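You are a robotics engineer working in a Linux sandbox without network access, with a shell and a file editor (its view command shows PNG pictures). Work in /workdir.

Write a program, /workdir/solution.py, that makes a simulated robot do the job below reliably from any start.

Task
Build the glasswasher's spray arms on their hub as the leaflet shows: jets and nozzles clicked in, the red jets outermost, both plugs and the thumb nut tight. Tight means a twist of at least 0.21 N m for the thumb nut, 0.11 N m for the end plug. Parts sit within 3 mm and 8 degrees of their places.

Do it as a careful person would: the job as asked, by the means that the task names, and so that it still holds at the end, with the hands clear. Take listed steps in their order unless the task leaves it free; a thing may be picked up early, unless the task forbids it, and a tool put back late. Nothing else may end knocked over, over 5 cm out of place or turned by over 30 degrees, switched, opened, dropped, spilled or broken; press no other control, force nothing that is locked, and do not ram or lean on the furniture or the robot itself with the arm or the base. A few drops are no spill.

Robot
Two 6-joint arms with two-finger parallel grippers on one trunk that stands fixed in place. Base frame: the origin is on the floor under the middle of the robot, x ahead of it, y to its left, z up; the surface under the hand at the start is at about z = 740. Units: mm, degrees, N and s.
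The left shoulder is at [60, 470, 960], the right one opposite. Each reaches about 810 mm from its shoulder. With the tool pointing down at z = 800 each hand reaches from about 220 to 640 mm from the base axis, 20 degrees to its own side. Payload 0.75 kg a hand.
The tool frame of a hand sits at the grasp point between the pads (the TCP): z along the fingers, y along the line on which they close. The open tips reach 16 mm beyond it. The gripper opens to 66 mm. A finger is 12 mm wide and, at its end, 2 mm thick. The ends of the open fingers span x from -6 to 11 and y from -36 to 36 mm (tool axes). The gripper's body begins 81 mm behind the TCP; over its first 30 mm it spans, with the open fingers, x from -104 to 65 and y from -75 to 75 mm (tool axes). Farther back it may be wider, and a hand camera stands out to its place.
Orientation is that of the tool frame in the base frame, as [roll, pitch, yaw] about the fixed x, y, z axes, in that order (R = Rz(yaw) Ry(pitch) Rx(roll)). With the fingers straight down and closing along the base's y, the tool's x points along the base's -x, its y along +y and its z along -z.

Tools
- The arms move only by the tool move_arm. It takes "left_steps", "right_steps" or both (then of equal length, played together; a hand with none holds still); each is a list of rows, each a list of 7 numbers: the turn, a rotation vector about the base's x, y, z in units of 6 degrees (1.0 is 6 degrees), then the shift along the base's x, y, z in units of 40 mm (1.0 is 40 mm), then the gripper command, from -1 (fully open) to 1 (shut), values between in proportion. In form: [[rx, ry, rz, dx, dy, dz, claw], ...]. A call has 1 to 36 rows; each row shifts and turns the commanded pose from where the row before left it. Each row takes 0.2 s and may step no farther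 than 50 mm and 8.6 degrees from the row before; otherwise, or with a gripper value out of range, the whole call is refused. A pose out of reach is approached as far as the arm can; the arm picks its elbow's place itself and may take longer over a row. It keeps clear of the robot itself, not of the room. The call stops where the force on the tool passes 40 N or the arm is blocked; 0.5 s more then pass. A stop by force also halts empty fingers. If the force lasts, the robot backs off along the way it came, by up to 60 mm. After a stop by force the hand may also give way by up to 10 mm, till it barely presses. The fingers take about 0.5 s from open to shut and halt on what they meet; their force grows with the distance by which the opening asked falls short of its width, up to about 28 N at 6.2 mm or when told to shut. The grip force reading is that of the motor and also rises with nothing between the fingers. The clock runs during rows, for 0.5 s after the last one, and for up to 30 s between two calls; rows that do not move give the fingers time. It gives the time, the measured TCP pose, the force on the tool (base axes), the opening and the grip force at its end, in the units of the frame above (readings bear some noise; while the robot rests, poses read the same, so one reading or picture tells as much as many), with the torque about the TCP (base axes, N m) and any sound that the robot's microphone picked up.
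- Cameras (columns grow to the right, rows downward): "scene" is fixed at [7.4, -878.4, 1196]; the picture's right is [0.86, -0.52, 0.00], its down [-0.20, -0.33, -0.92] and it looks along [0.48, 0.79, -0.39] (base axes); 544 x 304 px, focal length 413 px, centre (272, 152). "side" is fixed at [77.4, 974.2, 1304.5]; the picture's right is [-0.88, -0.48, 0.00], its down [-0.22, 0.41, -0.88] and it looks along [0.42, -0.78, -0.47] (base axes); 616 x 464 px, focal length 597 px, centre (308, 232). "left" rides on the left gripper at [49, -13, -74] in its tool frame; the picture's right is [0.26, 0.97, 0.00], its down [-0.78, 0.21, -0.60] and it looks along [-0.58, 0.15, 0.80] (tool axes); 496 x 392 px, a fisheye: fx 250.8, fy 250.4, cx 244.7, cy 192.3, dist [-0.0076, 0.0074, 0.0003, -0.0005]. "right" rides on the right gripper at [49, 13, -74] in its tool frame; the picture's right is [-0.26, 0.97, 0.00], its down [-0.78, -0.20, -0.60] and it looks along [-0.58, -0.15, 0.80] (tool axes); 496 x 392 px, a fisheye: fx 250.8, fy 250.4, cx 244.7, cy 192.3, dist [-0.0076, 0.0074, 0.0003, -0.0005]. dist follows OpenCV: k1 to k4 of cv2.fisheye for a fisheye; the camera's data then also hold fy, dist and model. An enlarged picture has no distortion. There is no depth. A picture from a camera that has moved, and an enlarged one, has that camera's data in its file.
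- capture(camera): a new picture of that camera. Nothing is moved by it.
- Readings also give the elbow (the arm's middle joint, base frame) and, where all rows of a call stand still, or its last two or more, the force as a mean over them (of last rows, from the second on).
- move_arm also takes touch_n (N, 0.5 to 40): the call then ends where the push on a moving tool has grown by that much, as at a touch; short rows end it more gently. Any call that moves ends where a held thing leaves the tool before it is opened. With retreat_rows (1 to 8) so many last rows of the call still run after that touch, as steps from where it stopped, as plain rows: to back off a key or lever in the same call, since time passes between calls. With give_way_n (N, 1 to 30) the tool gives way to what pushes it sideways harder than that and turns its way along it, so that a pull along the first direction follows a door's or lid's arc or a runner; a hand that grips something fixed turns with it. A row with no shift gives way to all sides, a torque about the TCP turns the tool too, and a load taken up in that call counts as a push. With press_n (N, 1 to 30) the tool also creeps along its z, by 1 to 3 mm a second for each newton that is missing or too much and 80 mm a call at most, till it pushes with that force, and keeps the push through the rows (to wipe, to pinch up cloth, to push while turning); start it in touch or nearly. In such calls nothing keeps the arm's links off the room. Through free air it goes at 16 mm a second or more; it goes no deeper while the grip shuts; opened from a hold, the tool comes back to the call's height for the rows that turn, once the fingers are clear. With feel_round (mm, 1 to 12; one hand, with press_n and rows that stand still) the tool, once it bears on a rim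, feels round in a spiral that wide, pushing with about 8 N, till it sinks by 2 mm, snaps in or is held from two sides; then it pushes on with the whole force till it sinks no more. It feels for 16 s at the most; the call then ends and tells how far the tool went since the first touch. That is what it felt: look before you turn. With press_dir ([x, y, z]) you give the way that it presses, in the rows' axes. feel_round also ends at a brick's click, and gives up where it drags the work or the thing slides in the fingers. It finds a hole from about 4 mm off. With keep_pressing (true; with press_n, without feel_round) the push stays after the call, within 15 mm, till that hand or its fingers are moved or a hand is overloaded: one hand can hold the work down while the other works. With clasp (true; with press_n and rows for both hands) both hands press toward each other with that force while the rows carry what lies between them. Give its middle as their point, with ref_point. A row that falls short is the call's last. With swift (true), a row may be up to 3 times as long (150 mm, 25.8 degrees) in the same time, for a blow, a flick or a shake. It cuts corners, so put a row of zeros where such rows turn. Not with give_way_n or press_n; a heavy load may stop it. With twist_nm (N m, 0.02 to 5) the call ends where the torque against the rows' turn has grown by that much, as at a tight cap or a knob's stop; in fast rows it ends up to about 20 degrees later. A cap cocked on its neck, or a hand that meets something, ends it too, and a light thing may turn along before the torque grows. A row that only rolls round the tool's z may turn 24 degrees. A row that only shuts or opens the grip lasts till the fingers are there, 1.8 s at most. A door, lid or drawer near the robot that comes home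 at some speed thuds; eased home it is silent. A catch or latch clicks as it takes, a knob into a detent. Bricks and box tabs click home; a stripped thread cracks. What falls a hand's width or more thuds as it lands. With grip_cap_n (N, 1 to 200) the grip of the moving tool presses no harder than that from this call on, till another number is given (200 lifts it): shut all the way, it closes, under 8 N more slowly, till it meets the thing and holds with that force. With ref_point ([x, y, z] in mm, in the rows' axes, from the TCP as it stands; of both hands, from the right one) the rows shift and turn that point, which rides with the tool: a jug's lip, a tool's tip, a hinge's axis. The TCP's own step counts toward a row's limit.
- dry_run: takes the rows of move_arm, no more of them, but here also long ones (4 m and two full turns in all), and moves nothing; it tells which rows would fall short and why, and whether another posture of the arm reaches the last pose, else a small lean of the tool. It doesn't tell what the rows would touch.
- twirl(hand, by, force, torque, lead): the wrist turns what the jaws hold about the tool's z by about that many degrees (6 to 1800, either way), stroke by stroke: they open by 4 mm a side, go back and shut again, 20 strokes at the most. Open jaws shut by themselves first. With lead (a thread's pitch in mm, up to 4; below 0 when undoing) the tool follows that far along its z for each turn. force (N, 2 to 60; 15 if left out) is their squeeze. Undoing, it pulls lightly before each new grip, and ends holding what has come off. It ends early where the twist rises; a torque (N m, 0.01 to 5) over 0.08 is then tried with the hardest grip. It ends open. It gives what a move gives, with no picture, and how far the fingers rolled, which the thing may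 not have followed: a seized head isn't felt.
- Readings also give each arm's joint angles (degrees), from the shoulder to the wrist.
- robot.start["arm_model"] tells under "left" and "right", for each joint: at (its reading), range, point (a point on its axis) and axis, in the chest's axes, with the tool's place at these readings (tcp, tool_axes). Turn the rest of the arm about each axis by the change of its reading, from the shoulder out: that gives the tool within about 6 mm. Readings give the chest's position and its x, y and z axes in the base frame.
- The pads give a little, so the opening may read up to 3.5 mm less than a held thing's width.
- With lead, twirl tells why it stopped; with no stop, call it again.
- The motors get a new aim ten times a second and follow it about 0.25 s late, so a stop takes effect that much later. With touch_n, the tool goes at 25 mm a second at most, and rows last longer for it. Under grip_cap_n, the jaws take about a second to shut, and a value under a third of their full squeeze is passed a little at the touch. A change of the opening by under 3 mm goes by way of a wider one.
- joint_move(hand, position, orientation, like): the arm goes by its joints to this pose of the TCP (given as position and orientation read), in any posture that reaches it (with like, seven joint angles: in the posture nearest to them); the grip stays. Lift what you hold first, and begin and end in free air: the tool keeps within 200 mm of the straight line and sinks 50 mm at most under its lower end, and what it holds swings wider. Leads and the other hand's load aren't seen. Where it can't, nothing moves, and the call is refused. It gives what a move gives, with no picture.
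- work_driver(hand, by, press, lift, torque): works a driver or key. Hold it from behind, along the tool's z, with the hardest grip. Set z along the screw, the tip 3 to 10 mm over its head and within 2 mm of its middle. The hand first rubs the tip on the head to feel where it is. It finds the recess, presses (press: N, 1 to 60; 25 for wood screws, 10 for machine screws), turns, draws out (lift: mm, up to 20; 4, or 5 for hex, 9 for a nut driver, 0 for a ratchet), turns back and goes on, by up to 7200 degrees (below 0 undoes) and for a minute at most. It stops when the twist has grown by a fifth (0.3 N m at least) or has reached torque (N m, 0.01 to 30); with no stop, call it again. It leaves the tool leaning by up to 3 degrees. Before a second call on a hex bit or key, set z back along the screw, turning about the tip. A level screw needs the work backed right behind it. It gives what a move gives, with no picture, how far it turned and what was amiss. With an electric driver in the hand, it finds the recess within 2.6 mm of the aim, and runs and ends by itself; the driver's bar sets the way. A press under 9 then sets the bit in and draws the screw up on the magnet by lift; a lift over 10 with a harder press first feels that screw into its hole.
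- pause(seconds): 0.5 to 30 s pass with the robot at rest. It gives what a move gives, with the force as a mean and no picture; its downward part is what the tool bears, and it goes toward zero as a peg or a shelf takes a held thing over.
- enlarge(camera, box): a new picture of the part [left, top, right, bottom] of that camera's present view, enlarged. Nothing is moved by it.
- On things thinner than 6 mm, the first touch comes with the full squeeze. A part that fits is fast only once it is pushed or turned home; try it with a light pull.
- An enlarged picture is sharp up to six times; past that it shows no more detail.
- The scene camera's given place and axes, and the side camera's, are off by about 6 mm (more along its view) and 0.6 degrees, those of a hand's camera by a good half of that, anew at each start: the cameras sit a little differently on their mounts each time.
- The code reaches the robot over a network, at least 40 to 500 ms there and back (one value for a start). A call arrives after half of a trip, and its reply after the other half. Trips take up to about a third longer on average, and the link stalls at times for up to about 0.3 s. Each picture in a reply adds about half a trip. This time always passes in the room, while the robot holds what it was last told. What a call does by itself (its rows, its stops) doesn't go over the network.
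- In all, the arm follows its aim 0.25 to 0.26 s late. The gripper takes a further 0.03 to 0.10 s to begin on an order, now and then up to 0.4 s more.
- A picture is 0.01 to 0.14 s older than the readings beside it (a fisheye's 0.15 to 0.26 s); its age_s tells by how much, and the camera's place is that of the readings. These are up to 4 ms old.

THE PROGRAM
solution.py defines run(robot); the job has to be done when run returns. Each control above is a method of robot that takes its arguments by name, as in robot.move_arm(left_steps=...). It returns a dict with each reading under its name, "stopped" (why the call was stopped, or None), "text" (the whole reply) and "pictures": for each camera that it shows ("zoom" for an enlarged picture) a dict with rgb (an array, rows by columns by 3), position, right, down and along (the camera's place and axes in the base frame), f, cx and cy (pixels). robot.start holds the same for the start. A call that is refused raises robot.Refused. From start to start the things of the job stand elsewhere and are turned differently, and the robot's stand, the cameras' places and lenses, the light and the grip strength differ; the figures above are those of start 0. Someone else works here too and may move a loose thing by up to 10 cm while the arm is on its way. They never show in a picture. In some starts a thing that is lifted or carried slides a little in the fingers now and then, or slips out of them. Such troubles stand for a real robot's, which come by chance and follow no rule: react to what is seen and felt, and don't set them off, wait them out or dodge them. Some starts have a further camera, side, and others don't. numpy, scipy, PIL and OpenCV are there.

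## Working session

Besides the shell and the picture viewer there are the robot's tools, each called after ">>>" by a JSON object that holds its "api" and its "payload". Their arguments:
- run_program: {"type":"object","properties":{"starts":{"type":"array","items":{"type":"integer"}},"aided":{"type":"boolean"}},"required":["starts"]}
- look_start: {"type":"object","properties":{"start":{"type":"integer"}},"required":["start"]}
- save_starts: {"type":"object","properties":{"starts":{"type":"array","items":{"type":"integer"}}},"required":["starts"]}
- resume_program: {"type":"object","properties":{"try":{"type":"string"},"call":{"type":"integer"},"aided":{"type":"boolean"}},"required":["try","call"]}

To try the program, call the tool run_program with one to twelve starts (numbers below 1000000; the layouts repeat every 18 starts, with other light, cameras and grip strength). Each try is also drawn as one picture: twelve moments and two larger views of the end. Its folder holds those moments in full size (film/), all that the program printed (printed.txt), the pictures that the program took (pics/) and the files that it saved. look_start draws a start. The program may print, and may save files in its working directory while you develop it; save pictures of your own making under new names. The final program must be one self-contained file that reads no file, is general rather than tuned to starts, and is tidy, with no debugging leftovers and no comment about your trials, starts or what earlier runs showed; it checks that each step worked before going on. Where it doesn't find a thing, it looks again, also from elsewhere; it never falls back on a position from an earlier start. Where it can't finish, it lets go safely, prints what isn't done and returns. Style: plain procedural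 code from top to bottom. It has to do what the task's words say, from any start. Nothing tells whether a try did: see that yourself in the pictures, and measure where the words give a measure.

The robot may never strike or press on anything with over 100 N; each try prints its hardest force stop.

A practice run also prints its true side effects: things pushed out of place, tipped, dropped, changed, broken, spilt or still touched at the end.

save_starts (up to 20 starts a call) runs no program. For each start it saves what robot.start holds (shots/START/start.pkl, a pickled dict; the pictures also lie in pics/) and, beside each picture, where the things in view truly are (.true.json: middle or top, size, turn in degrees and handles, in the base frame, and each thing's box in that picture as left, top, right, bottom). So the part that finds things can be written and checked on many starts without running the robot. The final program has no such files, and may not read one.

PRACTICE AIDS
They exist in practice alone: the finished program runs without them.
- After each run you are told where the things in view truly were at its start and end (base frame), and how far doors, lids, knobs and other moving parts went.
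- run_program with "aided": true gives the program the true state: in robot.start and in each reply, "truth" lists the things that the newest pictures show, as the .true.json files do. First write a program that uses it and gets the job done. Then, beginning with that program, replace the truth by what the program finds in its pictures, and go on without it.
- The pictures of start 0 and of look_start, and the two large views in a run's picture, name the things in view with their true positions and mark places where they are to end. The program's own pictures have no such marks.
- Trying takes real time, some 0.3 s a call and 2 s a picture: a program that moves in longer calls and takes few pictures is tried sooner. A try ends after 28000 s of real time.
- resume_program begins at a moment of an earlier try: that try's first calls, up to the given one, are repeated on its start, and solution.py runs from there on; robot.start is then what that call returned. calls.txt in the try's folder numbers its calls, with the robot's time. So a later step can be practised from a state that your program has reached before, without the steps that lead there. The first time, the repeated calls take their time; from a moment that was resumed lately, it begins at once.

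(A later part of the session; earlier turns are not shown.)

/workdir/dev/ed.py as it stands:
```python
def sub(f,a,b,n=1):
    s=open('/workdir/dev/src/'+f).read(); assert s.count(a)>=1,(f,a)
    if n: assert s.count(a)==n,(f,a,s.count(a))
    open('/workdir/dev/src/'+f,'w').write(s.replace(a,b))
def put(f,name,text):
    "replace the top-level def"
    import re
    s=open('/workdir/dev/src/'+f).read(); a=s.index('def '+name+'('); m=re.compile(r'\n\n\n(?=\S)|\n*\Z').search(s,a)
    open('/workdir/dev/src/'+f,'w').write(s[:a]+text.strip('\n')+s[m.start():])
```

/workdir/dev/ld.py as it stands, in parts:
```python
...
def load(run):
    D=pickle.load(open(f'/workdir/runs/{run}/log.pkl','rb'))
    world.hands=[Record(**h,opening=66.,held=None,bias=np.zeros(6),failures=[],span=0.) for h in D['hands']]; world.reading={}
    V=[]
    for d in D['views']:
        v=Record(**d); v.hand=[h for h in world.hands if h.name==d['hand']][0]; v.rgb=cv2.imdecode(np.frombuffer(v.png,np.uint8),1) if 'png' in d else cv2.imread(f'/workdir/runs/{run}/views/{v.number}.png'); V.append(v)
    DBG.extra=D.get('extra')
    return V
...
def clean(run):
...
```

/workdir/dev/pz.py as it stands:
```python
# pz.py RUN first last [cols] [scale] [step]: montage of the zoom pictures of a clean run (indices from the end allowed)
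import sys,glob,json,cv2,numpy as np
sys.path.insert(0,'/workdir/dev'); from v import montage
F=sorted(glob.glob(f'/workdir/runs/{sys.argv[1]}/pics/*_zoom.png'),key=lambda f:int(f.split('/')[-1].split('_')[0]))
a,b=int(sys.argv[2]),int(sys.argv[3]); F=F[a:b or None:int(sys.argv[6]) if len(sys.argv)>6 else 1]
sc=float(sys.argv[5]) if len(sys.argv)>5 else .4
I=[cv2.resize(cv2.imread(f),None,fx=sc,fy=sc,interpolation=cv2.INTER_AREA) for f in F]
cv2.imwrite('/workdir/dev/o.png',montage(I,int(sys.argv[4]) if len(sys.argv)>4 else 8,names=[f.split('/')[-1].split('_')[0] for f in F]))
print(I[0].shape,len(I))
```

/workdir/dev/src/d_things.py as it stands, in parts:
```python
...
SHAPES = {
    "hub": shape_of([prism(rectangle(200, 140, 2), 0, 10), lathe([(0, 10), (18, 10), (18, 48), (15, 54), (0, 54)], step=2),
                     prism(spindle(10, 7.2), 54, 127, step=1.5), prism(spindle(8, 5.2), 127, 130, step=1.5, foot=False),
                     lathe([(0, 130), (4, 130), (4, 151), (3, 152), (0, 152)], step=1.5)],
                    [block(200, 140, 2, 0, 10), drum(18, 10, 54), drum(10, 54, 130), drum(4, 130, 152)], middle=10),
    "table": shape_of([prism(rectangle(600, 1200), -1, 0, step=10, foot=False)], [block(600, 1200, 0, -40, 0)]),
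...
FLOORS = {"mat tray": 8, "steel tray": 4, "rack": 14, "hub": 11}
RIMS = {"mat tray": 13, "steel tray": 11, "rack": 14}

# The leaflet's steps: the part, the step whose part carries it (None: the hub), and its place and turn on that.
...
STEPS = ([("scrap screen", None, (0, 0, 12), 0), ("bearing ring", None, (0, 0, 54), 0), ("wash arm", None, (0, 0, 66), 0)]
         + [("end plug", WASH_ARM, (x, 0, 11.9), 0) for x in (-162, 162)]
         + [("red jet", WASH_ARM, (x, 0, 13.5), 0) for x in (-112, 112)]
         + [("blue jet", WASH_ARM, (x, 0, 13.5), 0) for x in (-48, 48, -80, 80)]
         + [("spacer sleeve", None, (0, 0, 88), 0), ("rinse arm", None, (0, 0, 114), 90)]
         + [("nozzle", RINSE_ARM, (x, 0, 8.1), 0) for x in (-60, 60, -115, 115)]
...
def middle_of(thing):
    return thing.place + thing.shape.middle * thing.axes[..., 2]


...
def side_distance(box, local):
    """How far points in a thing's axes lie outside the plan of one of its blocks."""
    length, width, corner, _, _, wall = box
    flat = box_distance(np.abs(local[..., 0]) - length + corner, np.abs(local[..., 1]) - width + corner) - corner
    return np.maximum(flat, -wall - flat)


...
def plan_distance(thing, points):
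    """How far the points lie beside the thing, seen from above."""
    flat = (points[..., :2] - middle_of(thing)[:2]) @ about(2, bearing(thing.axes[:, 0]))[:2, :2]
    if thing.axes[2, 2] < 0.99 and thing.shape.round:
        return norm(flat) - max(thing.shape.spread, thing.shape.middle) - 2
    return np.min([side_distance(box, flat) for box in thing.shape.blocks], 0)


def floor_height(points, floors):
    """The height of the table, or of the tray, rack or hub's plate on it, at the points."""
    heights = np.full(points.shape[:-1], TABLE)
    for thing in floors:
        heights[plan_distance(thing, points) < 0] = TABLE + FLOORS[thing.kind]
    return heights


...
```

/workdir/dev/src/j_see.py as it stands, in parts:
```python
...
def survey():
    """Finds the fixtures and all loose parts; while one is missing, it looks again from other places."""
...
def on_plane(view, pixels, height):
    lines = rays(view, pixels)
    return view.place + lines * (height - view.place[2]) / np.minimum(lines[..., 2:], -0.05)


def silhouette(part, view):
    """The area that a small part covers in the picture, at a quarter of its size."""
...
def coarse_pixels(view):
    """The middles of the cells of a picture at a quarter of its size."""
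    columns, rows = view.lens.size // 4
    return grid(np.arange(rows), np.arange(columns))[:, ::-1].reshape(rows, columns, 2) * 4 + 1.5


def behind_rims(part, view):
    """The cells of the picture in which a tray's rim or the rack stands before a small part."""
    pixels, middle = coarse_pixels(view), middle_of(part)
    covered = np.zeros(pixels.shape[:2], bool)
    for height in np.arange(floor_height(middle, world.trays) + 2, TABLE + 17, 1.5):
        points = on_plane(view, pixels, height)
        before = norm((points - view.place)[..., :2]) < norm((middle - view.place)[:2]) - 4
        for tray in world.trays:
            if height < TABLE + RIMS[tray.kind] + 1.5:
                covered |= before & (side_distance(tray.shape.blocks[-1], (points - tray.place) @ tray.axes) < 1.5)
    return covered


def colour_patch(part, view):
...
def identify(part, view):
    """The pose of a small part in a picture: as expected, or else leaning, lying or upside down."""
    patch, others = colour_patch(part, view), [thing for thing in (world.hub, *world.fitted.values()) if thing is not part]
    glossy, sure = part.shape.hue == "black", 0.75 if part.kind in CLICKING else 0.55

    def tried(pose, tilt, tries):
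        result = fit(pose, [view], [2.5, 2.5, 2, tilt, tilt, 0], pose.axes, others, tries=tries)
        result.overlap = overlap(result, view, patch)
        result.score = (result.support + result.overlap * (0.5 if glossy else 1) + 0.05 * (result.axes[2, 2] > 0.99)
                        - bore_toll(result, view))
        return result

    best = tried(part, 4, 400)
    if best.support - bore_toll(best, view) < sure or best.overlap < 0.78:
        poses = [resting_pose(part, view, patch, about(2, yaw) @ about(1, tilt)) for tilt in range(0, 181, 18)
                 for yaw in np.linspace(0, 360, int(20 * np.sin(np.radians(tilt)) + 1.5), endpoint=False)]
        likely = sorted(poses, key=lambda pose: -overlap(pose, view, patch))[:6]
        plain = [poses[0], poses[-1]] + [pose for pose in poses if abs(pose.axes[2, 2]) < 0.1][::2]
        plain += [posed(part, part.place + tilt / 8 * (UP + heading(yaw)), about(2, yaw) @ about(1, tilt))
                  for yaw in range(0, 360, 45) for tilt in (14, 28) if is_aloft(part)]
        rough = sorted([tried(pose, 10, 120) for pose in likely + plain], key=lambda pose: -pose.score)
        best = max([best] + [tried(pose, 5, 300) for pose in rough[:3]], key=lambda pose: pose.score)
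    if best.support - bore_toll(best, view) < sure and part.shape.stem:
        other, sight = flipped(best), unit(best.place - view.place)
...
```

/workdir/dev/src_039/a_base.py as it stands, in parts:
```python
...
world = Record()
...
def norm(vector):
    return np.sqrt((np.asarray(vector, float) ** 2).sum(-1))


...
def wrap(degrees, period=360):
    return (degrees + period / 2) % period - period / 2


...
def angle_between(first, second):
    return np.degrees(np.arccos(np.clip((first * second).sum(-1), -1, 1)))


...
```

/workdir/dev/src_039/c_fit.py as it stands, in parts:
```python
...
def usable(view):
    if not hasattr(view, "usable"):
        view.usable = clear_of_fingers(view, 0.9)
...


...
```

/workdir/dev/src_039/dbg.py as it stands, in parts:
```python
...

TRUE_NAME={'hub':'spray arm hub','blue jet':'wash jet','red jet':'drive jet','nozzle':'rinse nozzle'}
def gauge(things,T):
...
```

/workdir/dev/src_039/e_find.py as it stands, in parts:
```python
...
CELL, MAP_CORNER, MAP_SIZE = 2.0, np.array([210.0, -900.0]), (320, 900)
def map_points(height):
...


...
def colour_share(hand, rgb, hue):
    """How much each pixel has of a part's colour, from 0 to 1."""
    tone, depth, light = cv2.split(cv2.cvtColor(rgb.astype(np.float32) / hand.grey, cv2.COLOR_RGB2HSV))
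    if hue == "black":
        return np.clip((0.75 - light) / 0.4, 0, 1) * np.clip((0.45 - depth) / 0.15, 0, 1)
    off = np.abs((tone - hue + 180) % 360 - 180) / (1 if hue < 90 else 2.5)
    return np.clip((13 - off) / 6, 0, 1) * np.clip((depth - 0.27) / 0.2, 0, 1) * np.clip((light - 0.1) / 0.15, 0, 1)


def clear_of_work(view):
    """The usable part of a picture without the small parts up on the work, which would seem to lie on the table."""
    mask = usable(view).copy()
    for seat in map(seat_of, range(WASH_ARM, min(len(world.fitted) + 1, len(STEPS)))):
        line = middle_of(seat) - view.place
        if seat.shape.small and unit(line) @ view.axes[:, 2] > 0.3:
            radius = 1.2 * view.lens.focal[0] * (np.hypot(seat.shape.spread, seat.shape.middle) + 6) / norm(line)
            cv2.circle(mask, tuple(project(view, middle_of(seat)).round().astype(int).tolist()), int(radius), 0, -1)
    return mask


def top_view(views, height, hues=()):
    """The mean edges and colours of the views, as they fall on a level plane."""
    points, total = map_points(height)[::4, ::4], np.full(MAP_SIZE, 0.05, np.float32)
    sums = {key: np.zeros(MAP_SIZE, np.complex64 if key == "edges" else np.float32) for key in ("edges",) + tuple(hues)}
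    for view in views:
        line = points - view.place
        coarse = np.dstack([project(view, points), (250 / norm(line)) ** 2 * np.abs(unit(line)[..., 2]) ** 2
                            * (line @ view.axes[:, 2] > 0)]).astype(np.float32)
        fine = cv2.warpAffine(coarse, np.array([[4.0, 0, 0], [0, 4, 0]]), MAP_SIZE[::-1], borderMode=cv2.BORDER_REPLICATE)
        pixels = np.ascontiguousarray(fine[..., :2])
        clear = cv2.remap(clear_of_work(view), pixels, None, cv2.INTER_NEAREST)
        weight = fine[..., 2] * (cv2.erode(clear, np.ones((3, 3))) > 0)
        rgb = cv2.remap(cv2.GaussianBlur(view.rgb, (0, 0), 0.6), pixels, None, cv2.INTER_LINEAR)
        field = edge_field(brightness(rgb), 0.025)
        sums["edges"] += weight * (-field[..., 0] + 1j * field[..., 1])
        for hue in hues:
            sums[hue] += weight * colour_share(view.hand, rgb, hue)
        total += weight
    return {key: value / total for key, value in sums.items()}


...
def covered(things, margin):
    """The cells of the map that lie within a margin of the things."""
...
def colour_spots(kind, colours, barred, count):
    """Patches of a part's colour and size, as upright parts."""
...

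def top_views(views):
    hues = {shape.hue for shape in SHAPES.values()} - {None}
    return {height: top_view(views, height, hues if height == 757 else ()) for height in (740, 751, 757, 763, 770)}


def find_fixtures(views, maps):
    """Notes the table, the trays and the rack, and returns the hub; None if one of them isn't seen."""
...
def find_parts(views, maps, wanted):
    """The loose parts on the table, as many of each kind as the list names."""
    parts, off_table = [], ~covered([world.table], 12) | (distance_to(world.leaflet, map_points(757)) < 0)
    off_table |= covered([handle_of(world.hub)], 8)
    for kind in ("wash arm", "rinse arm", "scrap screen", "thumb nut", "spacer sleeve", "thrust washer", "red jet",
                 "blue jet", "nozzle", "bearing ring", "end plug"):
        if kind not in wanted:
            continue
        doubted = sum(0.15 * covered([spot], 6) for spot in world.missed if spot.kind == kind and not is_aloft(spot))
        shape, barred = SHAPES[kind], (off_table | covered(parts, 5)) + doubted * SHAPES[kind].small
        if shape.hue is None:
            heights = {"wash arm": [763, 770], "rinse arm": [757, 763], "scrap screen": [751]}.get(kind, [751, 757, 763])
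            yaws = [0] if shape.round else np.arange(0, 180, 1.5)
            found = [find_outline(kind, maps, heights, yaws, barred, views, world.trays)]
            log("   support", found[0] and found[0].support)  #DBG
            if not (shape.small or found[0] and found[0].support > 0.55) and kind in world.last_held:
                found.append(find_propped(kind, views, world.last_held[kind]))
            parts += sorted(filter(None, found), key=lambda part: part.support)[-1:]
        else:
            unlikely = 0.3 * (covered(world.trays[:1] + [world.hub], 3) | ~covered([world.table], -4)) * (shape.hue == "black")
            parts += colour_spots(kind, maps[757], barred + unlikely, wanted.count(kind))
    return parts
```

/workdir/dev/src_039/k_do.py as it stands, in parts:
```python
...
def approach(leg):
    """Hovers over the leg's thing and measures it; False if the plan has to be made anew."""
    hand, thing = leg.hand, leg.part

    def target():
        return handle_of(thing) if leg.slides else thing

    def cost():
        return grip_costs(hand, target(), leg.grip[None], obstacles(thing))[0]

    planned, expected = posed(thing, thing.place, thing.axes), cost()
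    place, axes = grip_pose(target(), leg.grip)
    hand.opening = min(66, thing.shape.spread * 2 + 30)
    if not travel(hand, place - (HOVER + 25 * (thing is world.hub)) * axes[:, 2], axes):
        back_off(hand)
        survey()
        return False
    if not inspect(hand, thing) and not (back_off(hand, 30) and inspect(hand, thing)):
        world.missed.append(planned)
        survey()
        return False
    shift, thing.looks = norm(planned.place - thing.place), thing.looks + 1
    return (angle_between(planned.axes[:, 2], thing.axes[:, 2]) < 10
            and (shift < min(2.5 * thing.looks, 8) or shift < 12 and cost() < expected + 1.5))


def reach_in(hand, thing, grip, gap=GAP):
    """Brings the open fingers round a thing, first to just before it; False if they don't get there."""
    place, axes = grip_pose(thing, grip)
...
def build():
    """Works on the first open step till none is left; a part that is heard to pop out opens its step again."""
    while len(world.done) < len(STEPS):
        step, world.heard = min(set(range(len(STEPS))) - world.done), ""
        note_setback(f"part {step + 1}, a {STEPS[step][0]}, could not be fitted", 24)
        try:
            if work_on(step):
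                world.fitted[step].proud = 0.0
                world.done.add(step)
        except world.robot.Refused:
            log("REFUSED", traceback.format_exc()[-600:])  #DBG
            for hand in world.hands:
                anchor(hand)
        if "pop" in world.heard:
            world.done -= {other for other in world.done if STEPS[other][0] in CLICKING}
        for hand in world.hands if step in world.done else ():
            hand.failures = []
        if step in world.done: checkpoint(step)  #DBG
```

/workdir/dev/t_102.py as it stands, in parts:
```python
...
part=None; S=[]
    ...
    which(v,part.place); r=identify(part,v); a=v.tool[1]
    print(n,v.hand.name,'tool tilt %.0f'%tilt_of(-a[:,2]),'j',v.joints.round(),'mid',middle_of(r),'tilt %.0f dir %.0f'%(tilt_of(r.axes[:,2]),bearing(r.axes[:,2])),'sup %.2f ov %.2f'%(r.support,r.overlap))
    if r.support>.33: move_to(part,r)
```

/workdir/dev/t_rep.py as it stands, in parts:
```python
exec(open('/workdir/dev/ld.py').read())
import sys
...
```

```bash
cd /workdir && cat > /tmp/e2.py <<'E'
exec(open('/workdir/dev/ed.py').read())
sub('d_things.py','''RIMS = {"mat tray": 13, "steel tray": 11, "rack": 14}
''','')
put('j_see.py','behind_rims','''
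def behind_rims(part, view):
    """A mask of the picture where a tray's rim or the rack stands before a small part."""
    pixels, middle = coarse_pixels(view), middle_of(part)
    floor, mask = floor_height(middle, world.trays), np.zeros(pixels.shape[:2], np.uint8)
    for tray in world.trays:
        top = tray.place[2] + tray.shape.height
        for height in np.arange(top + 2, floor + 1.5, -1.5) if top > floor + 3 and plan_distance(tray, middle) < 90 else ():
            points = on_plane(view, pixels, height)
            mask[(side_distance(tray.shape.blocks[-1], (points - tray.place) @ tray.axes) < 2.5)
                 & (norm((points - view.place)[..., :2]) < norm((middle - view.place)[:2]) - 5)] = 255
    return cv2.resize(mask, tuple(view.lens.size), interpolation=cv2.INTER_NEAREST)
''')
sub('j_see.py','''    """The pose of a small part in a picture: as expected, or else leaning, lying or upside down."""
''','''    """The pose of a small part in a picture: as expected, or else leaning, lying or upside down.

    The more of it a rim hides, the more an earlier close look counts.
    """
    rims, outline = behind_rims(part, view), silhouette(part, view)
    view.usable, unseen = usable(view) & ~rims, (outline * (rims[2::4, 2::4] > 0)).sum() / (outline.sum() + 1)
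''')
sub('j_see.py','''    best = tried(part, 4, 400)
''','''    best = tried(part, 4, 400)
    best.score += min(unseen, 0.25) * (part.looks > 0)
    DBG.unseen = unseen  #DBG
''')
sub('e_find.py','''    off = np.abs((tone - hue + 180) % 360 - 180) / (1 if hue < 90 else 2.5)
''','''    off = wrap(tone - hue)
    off = np.abs(off) / np.where((hue > 90) | (off > 0) & (rgb[..., 0] > 249), 2.5, 1)
''')
sub('e_find.py','''    """How much each pixel has of a part's colour, from 0 to 1."""''','''    """How much each pixel has of a part's colour, from 0 to 1; where glare clips the red, a warm colour looks yellower."""''')
sub('e_find.py','''    points, total = map_points(height)[::4, ::4], np.full(MAP_SIZE, 0.05, np.float32)
    sums = {key: np.zeros(MAP_SIZE, np.complex64 if key == "edges" else np.float32) for key in ("edges",) + tuple(hues)}
''','''    points = map_points(height)[::4, ::4]
    sums = {key: np.zeros(MAP_SIZE, np.complex64 if key == "edges" else np.float32) for key in ("edges",) + tuple(hues)}
    totals = {key: np.full(MAP_SIZE, 0.05, np.float32) for key in sums}
''')
sub('e_find.py','''        for hue in hues:
            sums[hue] += weight * colour_share(view.hand, rgb, hue)
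        total += weight
    return {key: value / total for key, value in sums.items()}
''','''        totals["edges"] += weight
        for hue in hues:
            trust = weight if hue == "black" else weight * np.where(is_washed_out(rgb), np.float32(0.3), np.float32(1))
            sums[hue] += trust * colour_share(view.hand, rgb, hue)
            totals[hue] += trust
    return {key: value / totals[key] for key, value in sums.items()}
''')
sub('e_find.py','''def clear_of_work(view):''','''def is_washed_out(rgb):
    return rgb[..., :2].min(-1) > 235


def clear_of_work(view):''')
sub('e_find.py','~covered([world.table], 12)','~covered([world.table], 3)')
E
python3 /tmp/e2.py; sed -i 's/if r.support>.33: move_to(part,r)/if r.support>.33: move_to(part,r); part.looks+=1/; s/%(r.support,r.overlap))/%(r.support,r.overlap),"uns %.2f"%DBG.unseen)/; s/,.j.,v.joints.round()//' dev/t_102.py dev/t_109.py; (python3 dev/t_102.py > /tmp/a.txt 2>&1 &  python3 dev/t_109.py > /tmp/b.txt 2>&1; wait); cut -c1-150 /tmp/a.txt /tmp/b.txt; python3 dev/t_108.py | grep -E "spots|washer" | cut -c1-120
```

```text
[('mat tray', array([513.1, 463. , 741.4])), ('steel tray', array([ 464.7, -186. ,  740. ])), ('rack', array([ 398.9, -185.5,  744.3]))]
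855 left tool tilt 4 mid [292.5 -57.9 741.7] tilt 91 dir -44 sup 0.76 ov 0.93 uns 0.00
858 right tool tilt 45 mid [293.4 -53.4 747. ] tilt 90 dir -44 sup 0.75 ov 0.92 uns 0.85
865 right tool tilt 38 mid [292.8 -52.5 744.9] tilt 90 dir -44 sup 0.86 ov 0.88 uns 0.00
872 right tool tilt 45 mid [291.6 -51.9 746.2] tilt 90 dir -44 sup 0.85 ov 0.90 uns 0.51
879 right tool tilt 38 mid [293.  -52.4 745.1] tilt 90 dir -44 sup 0.85 ov 0.88 uns 0.00
889 right tool tilt 45 mid [291.6 -52.1 746.2] tilt 90 dir -44 sup 0.71 ov 0.77 uns 0.49
892 left tool tilt 7 mid [292.8 -52.2 745.8] tilt 91 dir -45 sup 0.70 ov 0.83 uns 0.00
895 right tool tilt 46 mid [291.2 -52.1 746.5] tilt 90 dir -44 sup 0.71 ov 0.74 uns 0.45
899 left tool tilt 20 mid [292.8 -52.3 746. ] tilt 91 dir -44 sup 0.70 ov 0.80 uns 0.00
902 right tool tilt 45 mid [291.3 -51.9 746.6] tilt 90 dir -44 sup 0.70 ov 0.74 uns 0.43
905 left tool tilt 20 mid [292.9 -52.1 746.2] tilt 91 dir -44 sup 0.71 ov 0.81 uns 0.00
909 right tool tilt 45 mid [291.3 -52.  746.5] tilt 90 dir -44 sup 0.71 ov 0.74 uns 0.41
911 right tool tilt 45 mid [291.2 -51.7 746.3] tilt 90 dir -44 sup 0.76 ov 0.74 uns 0.25
918 right tool tilt 15 mid [293.4 -51.4 745.4] tilt 90 dir -44 sup 0.71 ov 0.86 uns 0.00
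925 left tool tilt 6 mid [292.6 -49.4 745.4] tilt 91 dir -44 sup 0.68 ov 0.93 uns 0.00
934 right tool tilt 39 mid [293.  -52.2 744.7] tilt 90 dir -44 sup 0.84 ov 0.87 uns 0.00
941 right tool tilt 45 mid [291.6 -51.7 746.3] tilt 91 dir -44 sup 0.76 ov 0.82 uns 0.51
944 left tool tilt 7 mid [293.1 -51.8 745.6] tilt 91 dir -44 sup 0.72 ov 0.87 uns 0.00
947 right tool tilt 46 mid [291.7 -51.4 746.1] tilt 90 dir -44 sup 0.73 ov 0.83 uns 0.47
951 left tool tilt 18 mid [293.  -52.  745.8] tilt 91 dir -44 sup 0.70 ov 0.80 uns 0.00
954 right tool tilt 46 mid [291.6 -51.8 746.2] tilt 90 dir -44 sup 0.72 ov 0.83 uns 0.45
957 left tool tilt 20 mid [293.1 -52.1 745.7] tilt 91 dir -44 sup 0.71 ov 0.81 uns 0.00
[('mat tray', array([544.3, 336.1, 740.4])), ('steel tray', array([ 516. , -336.2,  739.9])), ('rack', array([ 447.1, -333. ,  746.9]))]
543 right tool tilt 43 mid [ 369.9 -261.   755.8] tilt 136 dir 169 sup 0.48 ov 0.91 uns 0.18
546 right tool tilt 15 mid [ 365.2 -261.5  758.2] tilt 179 dir 146 sup 0.59 ov 0.79 uns 0.07
548 right tool tilt 44 mid [ 364.6 -260.3  758. ] tilt 180 dir 134 sup 0.47 ov 0.92 uns 0.21
556 right tool tilt 39 mid [ 365.9 -259.5  759.2] tilt 176 dir 25 sup 0.43 ov 0.89 uns 0.22
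558 right tool tilt 27 mid [ 366.6 -260.4  757.3] tilt 173 dir 12 sup 0.67 ov 0.84 uns 0.00
561 right tool tilt 38 mid [ 368.6 -259.1  757.5] tilt 180 dir 170 sup 0.56 ov 0.78 uns 0.11
563 right tool tilt 32 mid [ 366.5 -260.5  758.4] tilt 179 dir -17 sup 0.55 ov 0.88 uns 0.02
565 right tool tilt 44 mid [ 365.5 -259.7  758.5] tilt 178 dir 19 sup 0.44 ov 0.89 uns 0.21
567 right tool tilt 31 mid [ 366.6 -260.7  758.3] tilt 174 dir 4 sup 0.60 ov 0.93 uns 0.10
570 right tool tilt 37 mid [ 368.7 -259.2  757.9] tilt 177 dir -3 sup 0.58 ov 0.77 uns 0.09
577 right tool tilt 45 mid [ 368.2 -261.6  759.7] tilt 179 dir 76 sup 0.41 ov 0.85 uns 0.50
579 right tool tilt 18 mid [ 363.9 -259.6  756.4] tilt 178 dir 68 sup 0.50 ov 0.91 uns 0.06
581 right tool tilt 45 mid [ 363.8 -261.2  758.7] tilt 176 dir 145 sup 0.00 ov 0.78 uns 0.44
583 right tool tilt 45 mid [ 363.3 -261.1  758. ] tilt 178 dir 158 sup 0.34 ov 0.80 uns 0.40
622 right tool tilt 37 mid [ 363.8 -261.   758.3] tilt 178 dir 148 sup 0.42 ov 0.79 uns 0.22
624 right tool tilt 4 mid [ 364.  -260.4  757.9] tilt 179 dir 45 sup 0.56 ov 0.89 uns 0.10
626 right tool tilt 44 mid [ 364.4 -261.6  759.1] tilt 177 dir 147 sup 0.36 ov 0.82 uns 0.37
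628 right tool tilt 23 mid [ 363.3 -259.7  757.2] tilt 179 dir 39 sup 0.50 ov 0.91 uns 0.17
631 right tool tilt 45 mid [ 362.5 -260.2  757.8] tilt 180 dir 100 sup 0.48 ov 0.92 uns 0.28
633 right tool tilt 38 mid [ 363.3 -259.9  759. ] tilt 180 dir 148 sup 0.44 ov 0.90 uns 0.22
636 right tool tilt 44 mid [ 364.1 -260.9  758.8] tilt 176 dir 174 sup 0.37 ov 0.82 uns 0.31
638 right tool tilt 27 mid [ 363.3 -260.1  757.8] tilt 177 dir 169 sup 0.55 ov 0.92 uns 0.15
640 right tool tilt 44 mid [ 363.5 -260.9  758.5] tilt 175 dir 160 sup 0.38 ov 0.77 uns 0.33
642 right tool tilt 22 mid [ 364.2 -260.3  759.7] tilt 176 dir 128 sup 0.61 ov 0.78 uns 0.00
645 right tool tilt 41 mid [ 362.8 -260.6  757.7] tilt 177 dir 139 sup 0.54 ov 0.92 uns 0.13
spots thumb nut [8.4 3.4] [array([ 266., -388.]), array([ 680., -118.])]
spots spacer sleeve [5.6 0. ] [array([342., 474.]), array([342., 542.])]
spots thrust washer [4.3 2.3] [array([336., 148.]), array([ 662., -550.])]
spots red jet [8.5 8.4 0.8] [array([ 478., -470.]), array([ 582., -114.])]
spots blue jet [8.3 8.2 7.7 7.3 1.5] [array([320.,   4.]), array([328., -10.])]
spots nozzle [9.5 8.7 7.9 7.9 2.3] [array([ 388., -446.]), array([ 676., -128.])]
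spots end plug [7.1 6.7 3.2] [array([ 412., -118.]), array([ 396., -352.])]
thrust washer [336. 148. 740.]
```

```bash
cd /workdir && cat > /tmp/e3.py <<'E'
exec(open('/workdir/dev/ed.py').read())
sub('k_do.py','''        world.missed.append(planned)
        survey()
        return False
    shift, thing.looks = norm(planned.place - thing.place), thing.looks + 1
    return (angle_between(planned.axes[:, 2], thing.axes[:, 2]) < 10
            and (shift < min(2.5 * thing.looks, 8) or shift < 12 and cost() < expected + 1.5))
''','''        world.missed.append(planned)
        hand.failures.append((place, axes))
        survey()
        return False
    shift, thing.looks = norm(planned.place - thing.place), thing.looks + 1
    as_planned = (angle_between(planned.axes[:, 2], thing.axes[:, 2]) < 10
                  and (shift < min(2.5 * thing.looks, 8) or shift < 12 and cost() < expected + 1.5))
    hand.failures += [(place, axes)] * (thing.looks > 3 and not as_planned)  # views that disagree aren't repeated
    return as_planned
''')
sub('e_find.py','''            unlikely = 0.3 * (covered(world.trays[:1] + [world.hub], 3) | ~covered([world.table], -4)) * (shape.hue == "black")
            parts += colour_spots(kind, maps[757], barred + unlikely, wanted.count(kind))
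''','''            parts += colour_spots(kind, maps[757], barred + look_alikes(kind), wanted.count(kind))
''')
sub('e_find.py','''def top_views(views):''','''def look_alikes(kind):
    """A toll on the cells that have a part's colour of their own: dark things, and the floor seen past the table's edge."""
    if SHAPES[kind].hue == "black":
        return 0.3 * (covered(world.trays[:1] + [world.hub], 3) | ~covered([world.table], -4))
    return 0.2 * ~covered([world.table], -6)


def top_views(views):''')
sub('k_do.py','could not be fitted", 24)','could not be fitted", 36)')
E
python3 /tmp/e3.py; cat > dev/t_det.py <<'E'
exec(open('/workdir/dev/ld.py').read())
import sys
L=[]
def log(*a): L.append(a)
for run in sys.argv[1:]:
    L.clear(); V,first=clean(run); maps=top_views(first); world.hub=find_fixtures(first,maps); P=find_parts(first,maps,[k for k,*_ in STEPS])
    s=int(run.split('start')[1])%18; T=[]
    for f in glob.glob(f'/workdir/shots/{s}/pics/*.true.json'):
        d=json.load(open(f)); d=d if isinstance(d,list) else d.get('things',d)
        for t in d:
            c=t.get('centre',t.get('middle'))
            if c is not None and t['name']!='spray arm hub' and not any(t['name']==u['name'] and norm(np.subtract(c,u['centre']))<5 for u in T): T.append(dict(name=t['name'],centre=c))
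    R,b,res,N=gauge(P,T)
    print(run.split('start')[1],len(P),len(T),N,' '.join('%s %.0f/%.0f'%(a[1].split()[0][:3]+a[1].split()[-1][:1],a[2][-2]*10,a[2][-1]*10) for a in L if a[0]=='spots'),flush=True)
E
(python3 dev/t_det.py $(cd runs; ls -d 039_*) > /tmp/a.txt 2>&1 &  python3 dev/t_det.py $(cd runs; ls -d 040_*) > /tmp/b.txt 2>&1; wait); cut -c1-200 /tmp/a.txt /tmp/b.txt
```

```text
88 19 15 [] thun 90/34 spas 47/0 thrw 81/28 redj 77/22 bluj 80/12 nozn 78/31 endp 51/25
89 19 15 [] thun 89/34 spas 45/0 thrw 75/19 redj 82/7 bluj 86/0 nozn 85/12 endp 59/25
90 19 15 [] thun 89/37 spas 62/0 thrw 56/10 redj 83/6 bluj 85/6 nozn 86/27 endp 66/26
91 19 15 [] thun 92/37 spas 63/0 thrw 66/11 redj 83/3 bluj 84/0 nozn 86/21 endp 73/22
92 19 15 [] thun 91/29 spas 67/0 thrw 67/26 redj 86/4 bluj 84/6 nozn 85/17 endp 57/18
93 19 15 [] thun 77/36 spas 62/0 thrw 95/14 redj 85/2 bluj 81/1 nozn 88/21 endp 61/24
94 19 15 [] thun 82/28 spas 68/0 thrw 51/13 redj 65/4 bluj 72/4 nozn 70/16 endp 51/29
95 19 15 [] thun 79/31 spas 50/0 thrw 95/31 redj 84/0 bluj 86/4 nozn 81/13 endp 65/24
96 19 15 [] thun 78/31 spas 76/1 thrw 97/12 redj 77/3 bluj 86/8 nozn 86/27 endp 54/22
97 19 15 [] thun 77/36 spas 30/1 thrw 81/14 redj 89/0 bluj 77/5 nozn 87/16 endp 67/28
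98 19 15 [] thun 81/37 spas 68/0 thrw 91/26 redj 89/1 bluj 88/3 nozn 86/19 endp 43/29
99 19 15 [] thun 75/31 spas 67/1 thrw 91/15 redj 79/3 bluj 75/10 nozn 64/15 endp 62/26
100 19 15 [] thun 72/34 spas 42/0 thrw 57/30 redj 81/0 bluj 77/7 nozn 84/18 endp 70/23
101 19 15 [] thun 87/33 spas 53/0 thrw 81/12 redj 83/2 bluj 81/4 nozn 86/17 endp 57/20
102 19 15 [] thun 81/33 spas 62/0 thrw 85/24 redj 79/2 bluj 83/7 nozn 53/28 endp 67/24
103 19 15 [] thun 72/35 spas 67/0 thrw 93/14 redj 75/2 bluj 80/5 nozn 39/25 endp 48/22
104 19 15 [] thun 82/24 spas 72/9 thrw 56/23 redj 82/3 bluj 83/3 nozn 76/14 endp 49/23
105 19 15 [] thun 77/33 spas 48/0 thrw 95/6 redj 90/3 bluj 87/0 nozn 90/31 endp 62/21
106 19 15 [] thun 91/34 spas 49/0 thrw 80/27 redj 86/22 bluj 83/13 nozn 83/22 endp 47/25
107 19 15 [] thun 85/35 spas 46/0 thrw 78/23 redj 83/5 bluj 87/2 nozn 85/19 endp 65/19
108 19 15 [] thun 84/34 spas 56/0 thrw 43/13 redj 84/8 bluj 73/15 nozn 79/23 endp 67/32
109 19 15 [] thun 92/38 spas 63/0 thrw 71/11 redj 89/3 bluj 89/0 nozn 91/21 endp 75/21
110 19 15 [] thun 85/26 spas 67/0 thrw 66/18 redj 87/8 bluj 84/2 nozn 85/20 endp 52/16
111 19 15 [] thun 77/35 spas 61/0 thrw 95/15 redj 84/2 bluj 81/8 nozn 89/27 endp 54/24
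```

```bash
cd /workdir && python3 - <<'E'
import glob,re
for d in sorted(glob.glob('runs/039_*')+glob.glob('runs/040_*'),key=lambda d:int(d.split('start')[1])):
    R=[l.split() for l in open(d+'/calls.txt')]; R=[r for r in R if len(r)>=4]
    s=''.join({'capture':'C','enlarge':'E','move_arm':'.','joint_move':'J'}.get(r[3],'P') for r in R)
    loops=[(m.start(),m.group().count('E')) for m in re.finditer(r'(?<!E)(\.{1,2}E(?!E)){4,}',s)]
    print(d.split('start')[1],len(s),'surveys',s.count('C')//22,[m.start() for m in re.finditer(r'(\.+CC){11}',s)][1:],'J',s.count('J')-2,'P',s.count('P'),'relooks',loops)
E
```

```text
88 854 surveys 2 [358] J 3 P 0 relooks []
89 853 surveys 2 [611] J 2 P 0 relooks []
90 905 surveys 1 [] J 3 P 0 relooks []
91 982 surveys 1 [] J 10 P 0 relooks [(282, 4)]
92 862 surveys 1 [] J 3 P 0 relooks []
93 797 surveys 1 [] J 3 P 0 relooks []
94 950 surveys 1 [] J 3 P 0 relooks []
95 995 surveys 2 [56] J 4 P 0 relooks []
96 1038 surveys 1 [] J 4 P 0 relooks []
97 918 surveys 2 [518] J 3 P 0 relooks []
98 882 surveys 2 [275] J 2 P 0 relooks []
99 186 surveys 1 [] J 0 P 0 relooks []
100 1141 surveys 2 [40] J 3 P 0 relooks [(888, 6)]
101 906 surveys 3 [56, 183] J 4 P 1 relooks []
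102 893 surveys 2 [640] J 9 P 0 relooks [(825, 8), (874, 6)]
103 970 surveys 2 [113] J 5 P 0 relooks []
104 933 surveys 2 [40] J 3 P 0 relooks []
105 860 surveys 1 [] J 3 P 0 relooks []
106 886 surveys 3 [507, 569] J 5 P 2 relooks []
107 849 surveys 2 [117] J 4 P 0 relooks []
108 1064 surveys 11 [644, 683, 723, 763, 802, 841, 881, 920, 963, 1018] J 2 P 0 relooks [(954, 4), (997, 10), (1052, 5)]
109 592 surveys 2 [533] J 4 P 0 relooks [(505, 7), (524, 4), (567, 11)]
110 881 surveys 2 [93] J 4 P 0 relooks []
111 772 surveys 1 [] J 2 P 0 relooks []
```

```bash
cd /workdir; python3 - <<'E'
import glob
for run,a,b in(('040_start100',800,1010),('039_start91',150,470)):
    F=sorted(glob.glob(f'/workdir/runs/{run}/pics/*_zoom.png'),key=lambda f:int(f.split('/')[-1].split('_')[0]))
    R=[l.split() for l in open(f'/workdir/runs/{run}/calls.txt')]; R=[r for r in R if len(r)>=4]
    E=[i for i,r in enumerate(R) if r[3]=='enlarge']; I=[k for k,i in enumerate(E) if a<=i<b]; print(run,I[0],I[-1])
    print(''.join({'capture':'C','enlarge':'E','move_arm':'.','joint_move':'J'}.get(r[3],'P') for r in R[a:b]))
E
```

```text
040_start100 180 254
....E..E.......EEE....EEE....EEE..E......E.....E..E.....EEE.......EEE....EEE.E.....E......E.E.E..E..E.E.....EEE....EEE.EEE..........EEE.EEE.......J.E.E.....E.E.....EEE....EEE.EEE.EEE.EEE...EEE.EEE..........EEE.
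039_start91 25 109
........EEE.E......EEE............EEE..E......EEE..........EEE.J...EEE.EEE...........................................EEE.E......E.....E..E.E.E......EEE.....EEE.EEE.EEE.EEE.....EEE....EEE..EEE..................................J...........EEE..E.....EEE.........EEE.E.....EEE........EEE.E......EEE........EEE.E.E.......EEE
```

```bash
cd /workdir && python3 dev/pz.py 040_start100 190 238 8 .3; python3 - <<'E'
import glob,re
for run in('039_start91',):
    R=[l.split() for l in open(f'/workdir/runs/{run}/calls.txt')]; R=[r for r in R if len(r)>=4]
    s=''.join({'capture':'C','enlarge':'E','move_arm':'.','joint_move':'J'}.get(r[3],'P') for r in R)
    print([(m.start(),s[:m.start()].count('E')) for m in re.finditer('J',s)]); print(s[500:760])
E
```

```text
(149, 149, 3) 48
[(0, 0), (1, 0), (94, 10), (213, 42), (375, 81), (522, 125), (852, 214), (871, 214), (890, 214), (909, 214), (928, 214), (965, 218)]
....EEE.E.E.E.E.E.....J..E.E..E.......E.....E..E.....EEE.......EEE.E......EEE.......EEE.E.....EEE.........EEE..E.....EEE.......EEE....EEE.E.......EEE.......EEE....EEE.E.....EEE....EEE....EEE.E.....EEE.....EEE.EEE....EEE..E.......EEE.........EEE..E.....EEE.....
```

View /workdir/dev/o.png

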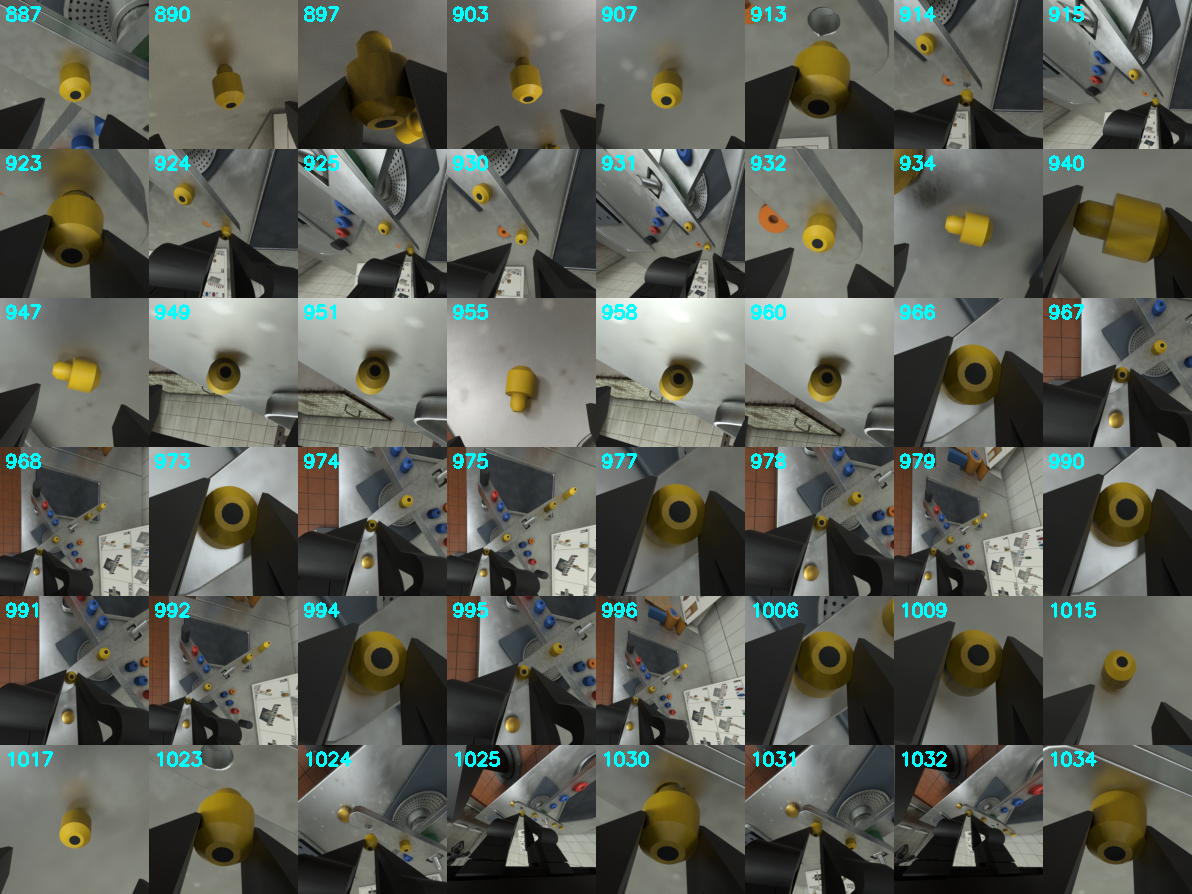

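```bash
cd /workdir && python3 dev/pz.py 039_start99 -8 0 4 .62; grep -h -A0 "bearing ring" shots/9/pics/*.true.json | head -0; python3 - <<'E'
import json,glob
for s in (9,27):
  for f in glob.glob(f'/workdir/shots/{s}/pics/*.true.json')[:4]:
    d=json.load(open(f)); d=d if isinstance(d,list) else d.get('things',d)
    for t in d:
        if 'ring' in t['name'] or 'tray' in t['name']: print(s,t)
E
ls runs/03[012]_start27; grep -v glide runs/032_start27/log.txt | tail -30 | cut -c1-200
```

```text
(308, 308, 3) 8
9 {'name': 'bearing ring', 'centre': [645.0, 510.0, 755.0], 'size': [40.0, 40.0, 12.0], 'yaw': 25.0, 'tilt': 0, 'foot_top_z': [749.0, 761.0], 'box': [45, 372, 81, 400]}
9 {'name': 'bearing ring', 'centre': [645.0, 510.0, 755.0], 'size': [40.0, 40.0, 12.0], 'yaw': 25.0, 'tilt': 0, 'foot_top_z': [749.0, 761.0], 'box': [150, 55, 162, 66]}
9 {'name': 'bearing ring', 'centre': [645.0, 510.0, 755.0], 'size': [40.0, 40.0, 12.0], 'yaw': 25.0, 'tilt': 0, 'foot_top_z': [749.0, 761.0], 'box': [490, 161, 498, 168]}
9 {'name': 'bearing ring', 'centre': [645.0, 510.0, 755.0], 'size': [40.0, 40.0, 12.0], 'yaw': 25.0, 'tilt': 0, 'foot_top_z': [749.0, 761.0]}
27 {'name': 'bearing ring', 'centre': [645.0, 509.0, 755.0], 'size': [40.0, 40.0, 12.0], 'yaw': 25.0, 'tilt': 0, 'foot_top_z': [749.0, 761.0], 'box': [51, 368, 86, 396]}
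27 {'name': 'bearing ring', 'centre': [645.0, 509.0, 755.0], 'size': [40.0, 40.0, 12.0], 'yaw': 25.0, 'tilt': 0, 'foot_top_z': [749.0, 761.0]}
27 {'name': 'bearing ring', 'centre': [645.0, 509.0, 755.0], 'size': [40.0, 40.0, 12.0], 'yaw': 25.0, 'tilt': 0, 'foot_top_z': [749.0, 761.0], 'box': [503, 174, 513, 188]}
27 {'name': 'bearing ring', 'centre': [645.0, 509.0, 755.0], 'size': [40.0, 40.0, 12.0], 'yaw': 25.0, 'tilt': 0, 'foot_top_z': [749.0, 761.0]}
runs/030_start27:
calls.txt
film.png
log.pkl
log.txt
printed.txt
solution.py
views

runs/031_start27:
calls.txt
film.png
log.pkl
log.txt
printed.txt
solution.py
views

runs/032_start27:
calls.txt
film.png
log.pkl
log.txt
printed.txt
solution.py
views
 398.1   grip 39.1 24.5
 399.5 STUCK PART bearing ring
 405.3 LEG 1 bearing ring [634.7 517.8 746. ] left [ 22.5   3.5 288.    0. ]  to [392.9 153.1 793.3] cost 1.86
 408.3   inspect bearing ring v 3 [636.7 517.1 744.9] d [ 1.9 -0.7 -1. ] tilt 0.82 sup 0.73 0.8
 412.8   grip 38.6 24.0
 414.3 STUCK PART bearing ring
 420.1 Traceback (most recent call last):
  File "solution.py", line 2339, in guarded
    try: fn(robot)
         ~~^^^^^^^
  File "solution.py", line 2398, in main
    build()
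    ~~~~~^^
  File "solution.py", line 2308, in build
    if work_on(step):
       ~~~~~~~^^^^^^
  File "solution.py", line 2295, in work_on
    bring(step)
    ~~~~~^^^^^^
  File "solution.py", line 2279, in bring
    carry_out(leg, step if leg.goal is seat else None)
    ~~~~~~~~~^^^^^^^^^^^^^^^^^^^^^^^^^^^^^^^^^^^^^^^^^
  File "solution.py", line 2135, in carry_out
    if not lift(hand, part, step):
           ~~~~^^^^^^^^^^^^^^^^^^
  File "solution.py", line 2120, in lift
    raise RuntimeError(f"the {part.kind} is stuck fast where it lies")
RuntimeError: the bearing ring is stuck fast where it lies

 420.1 cpu 2.2 MB 140 wall 139.8
```

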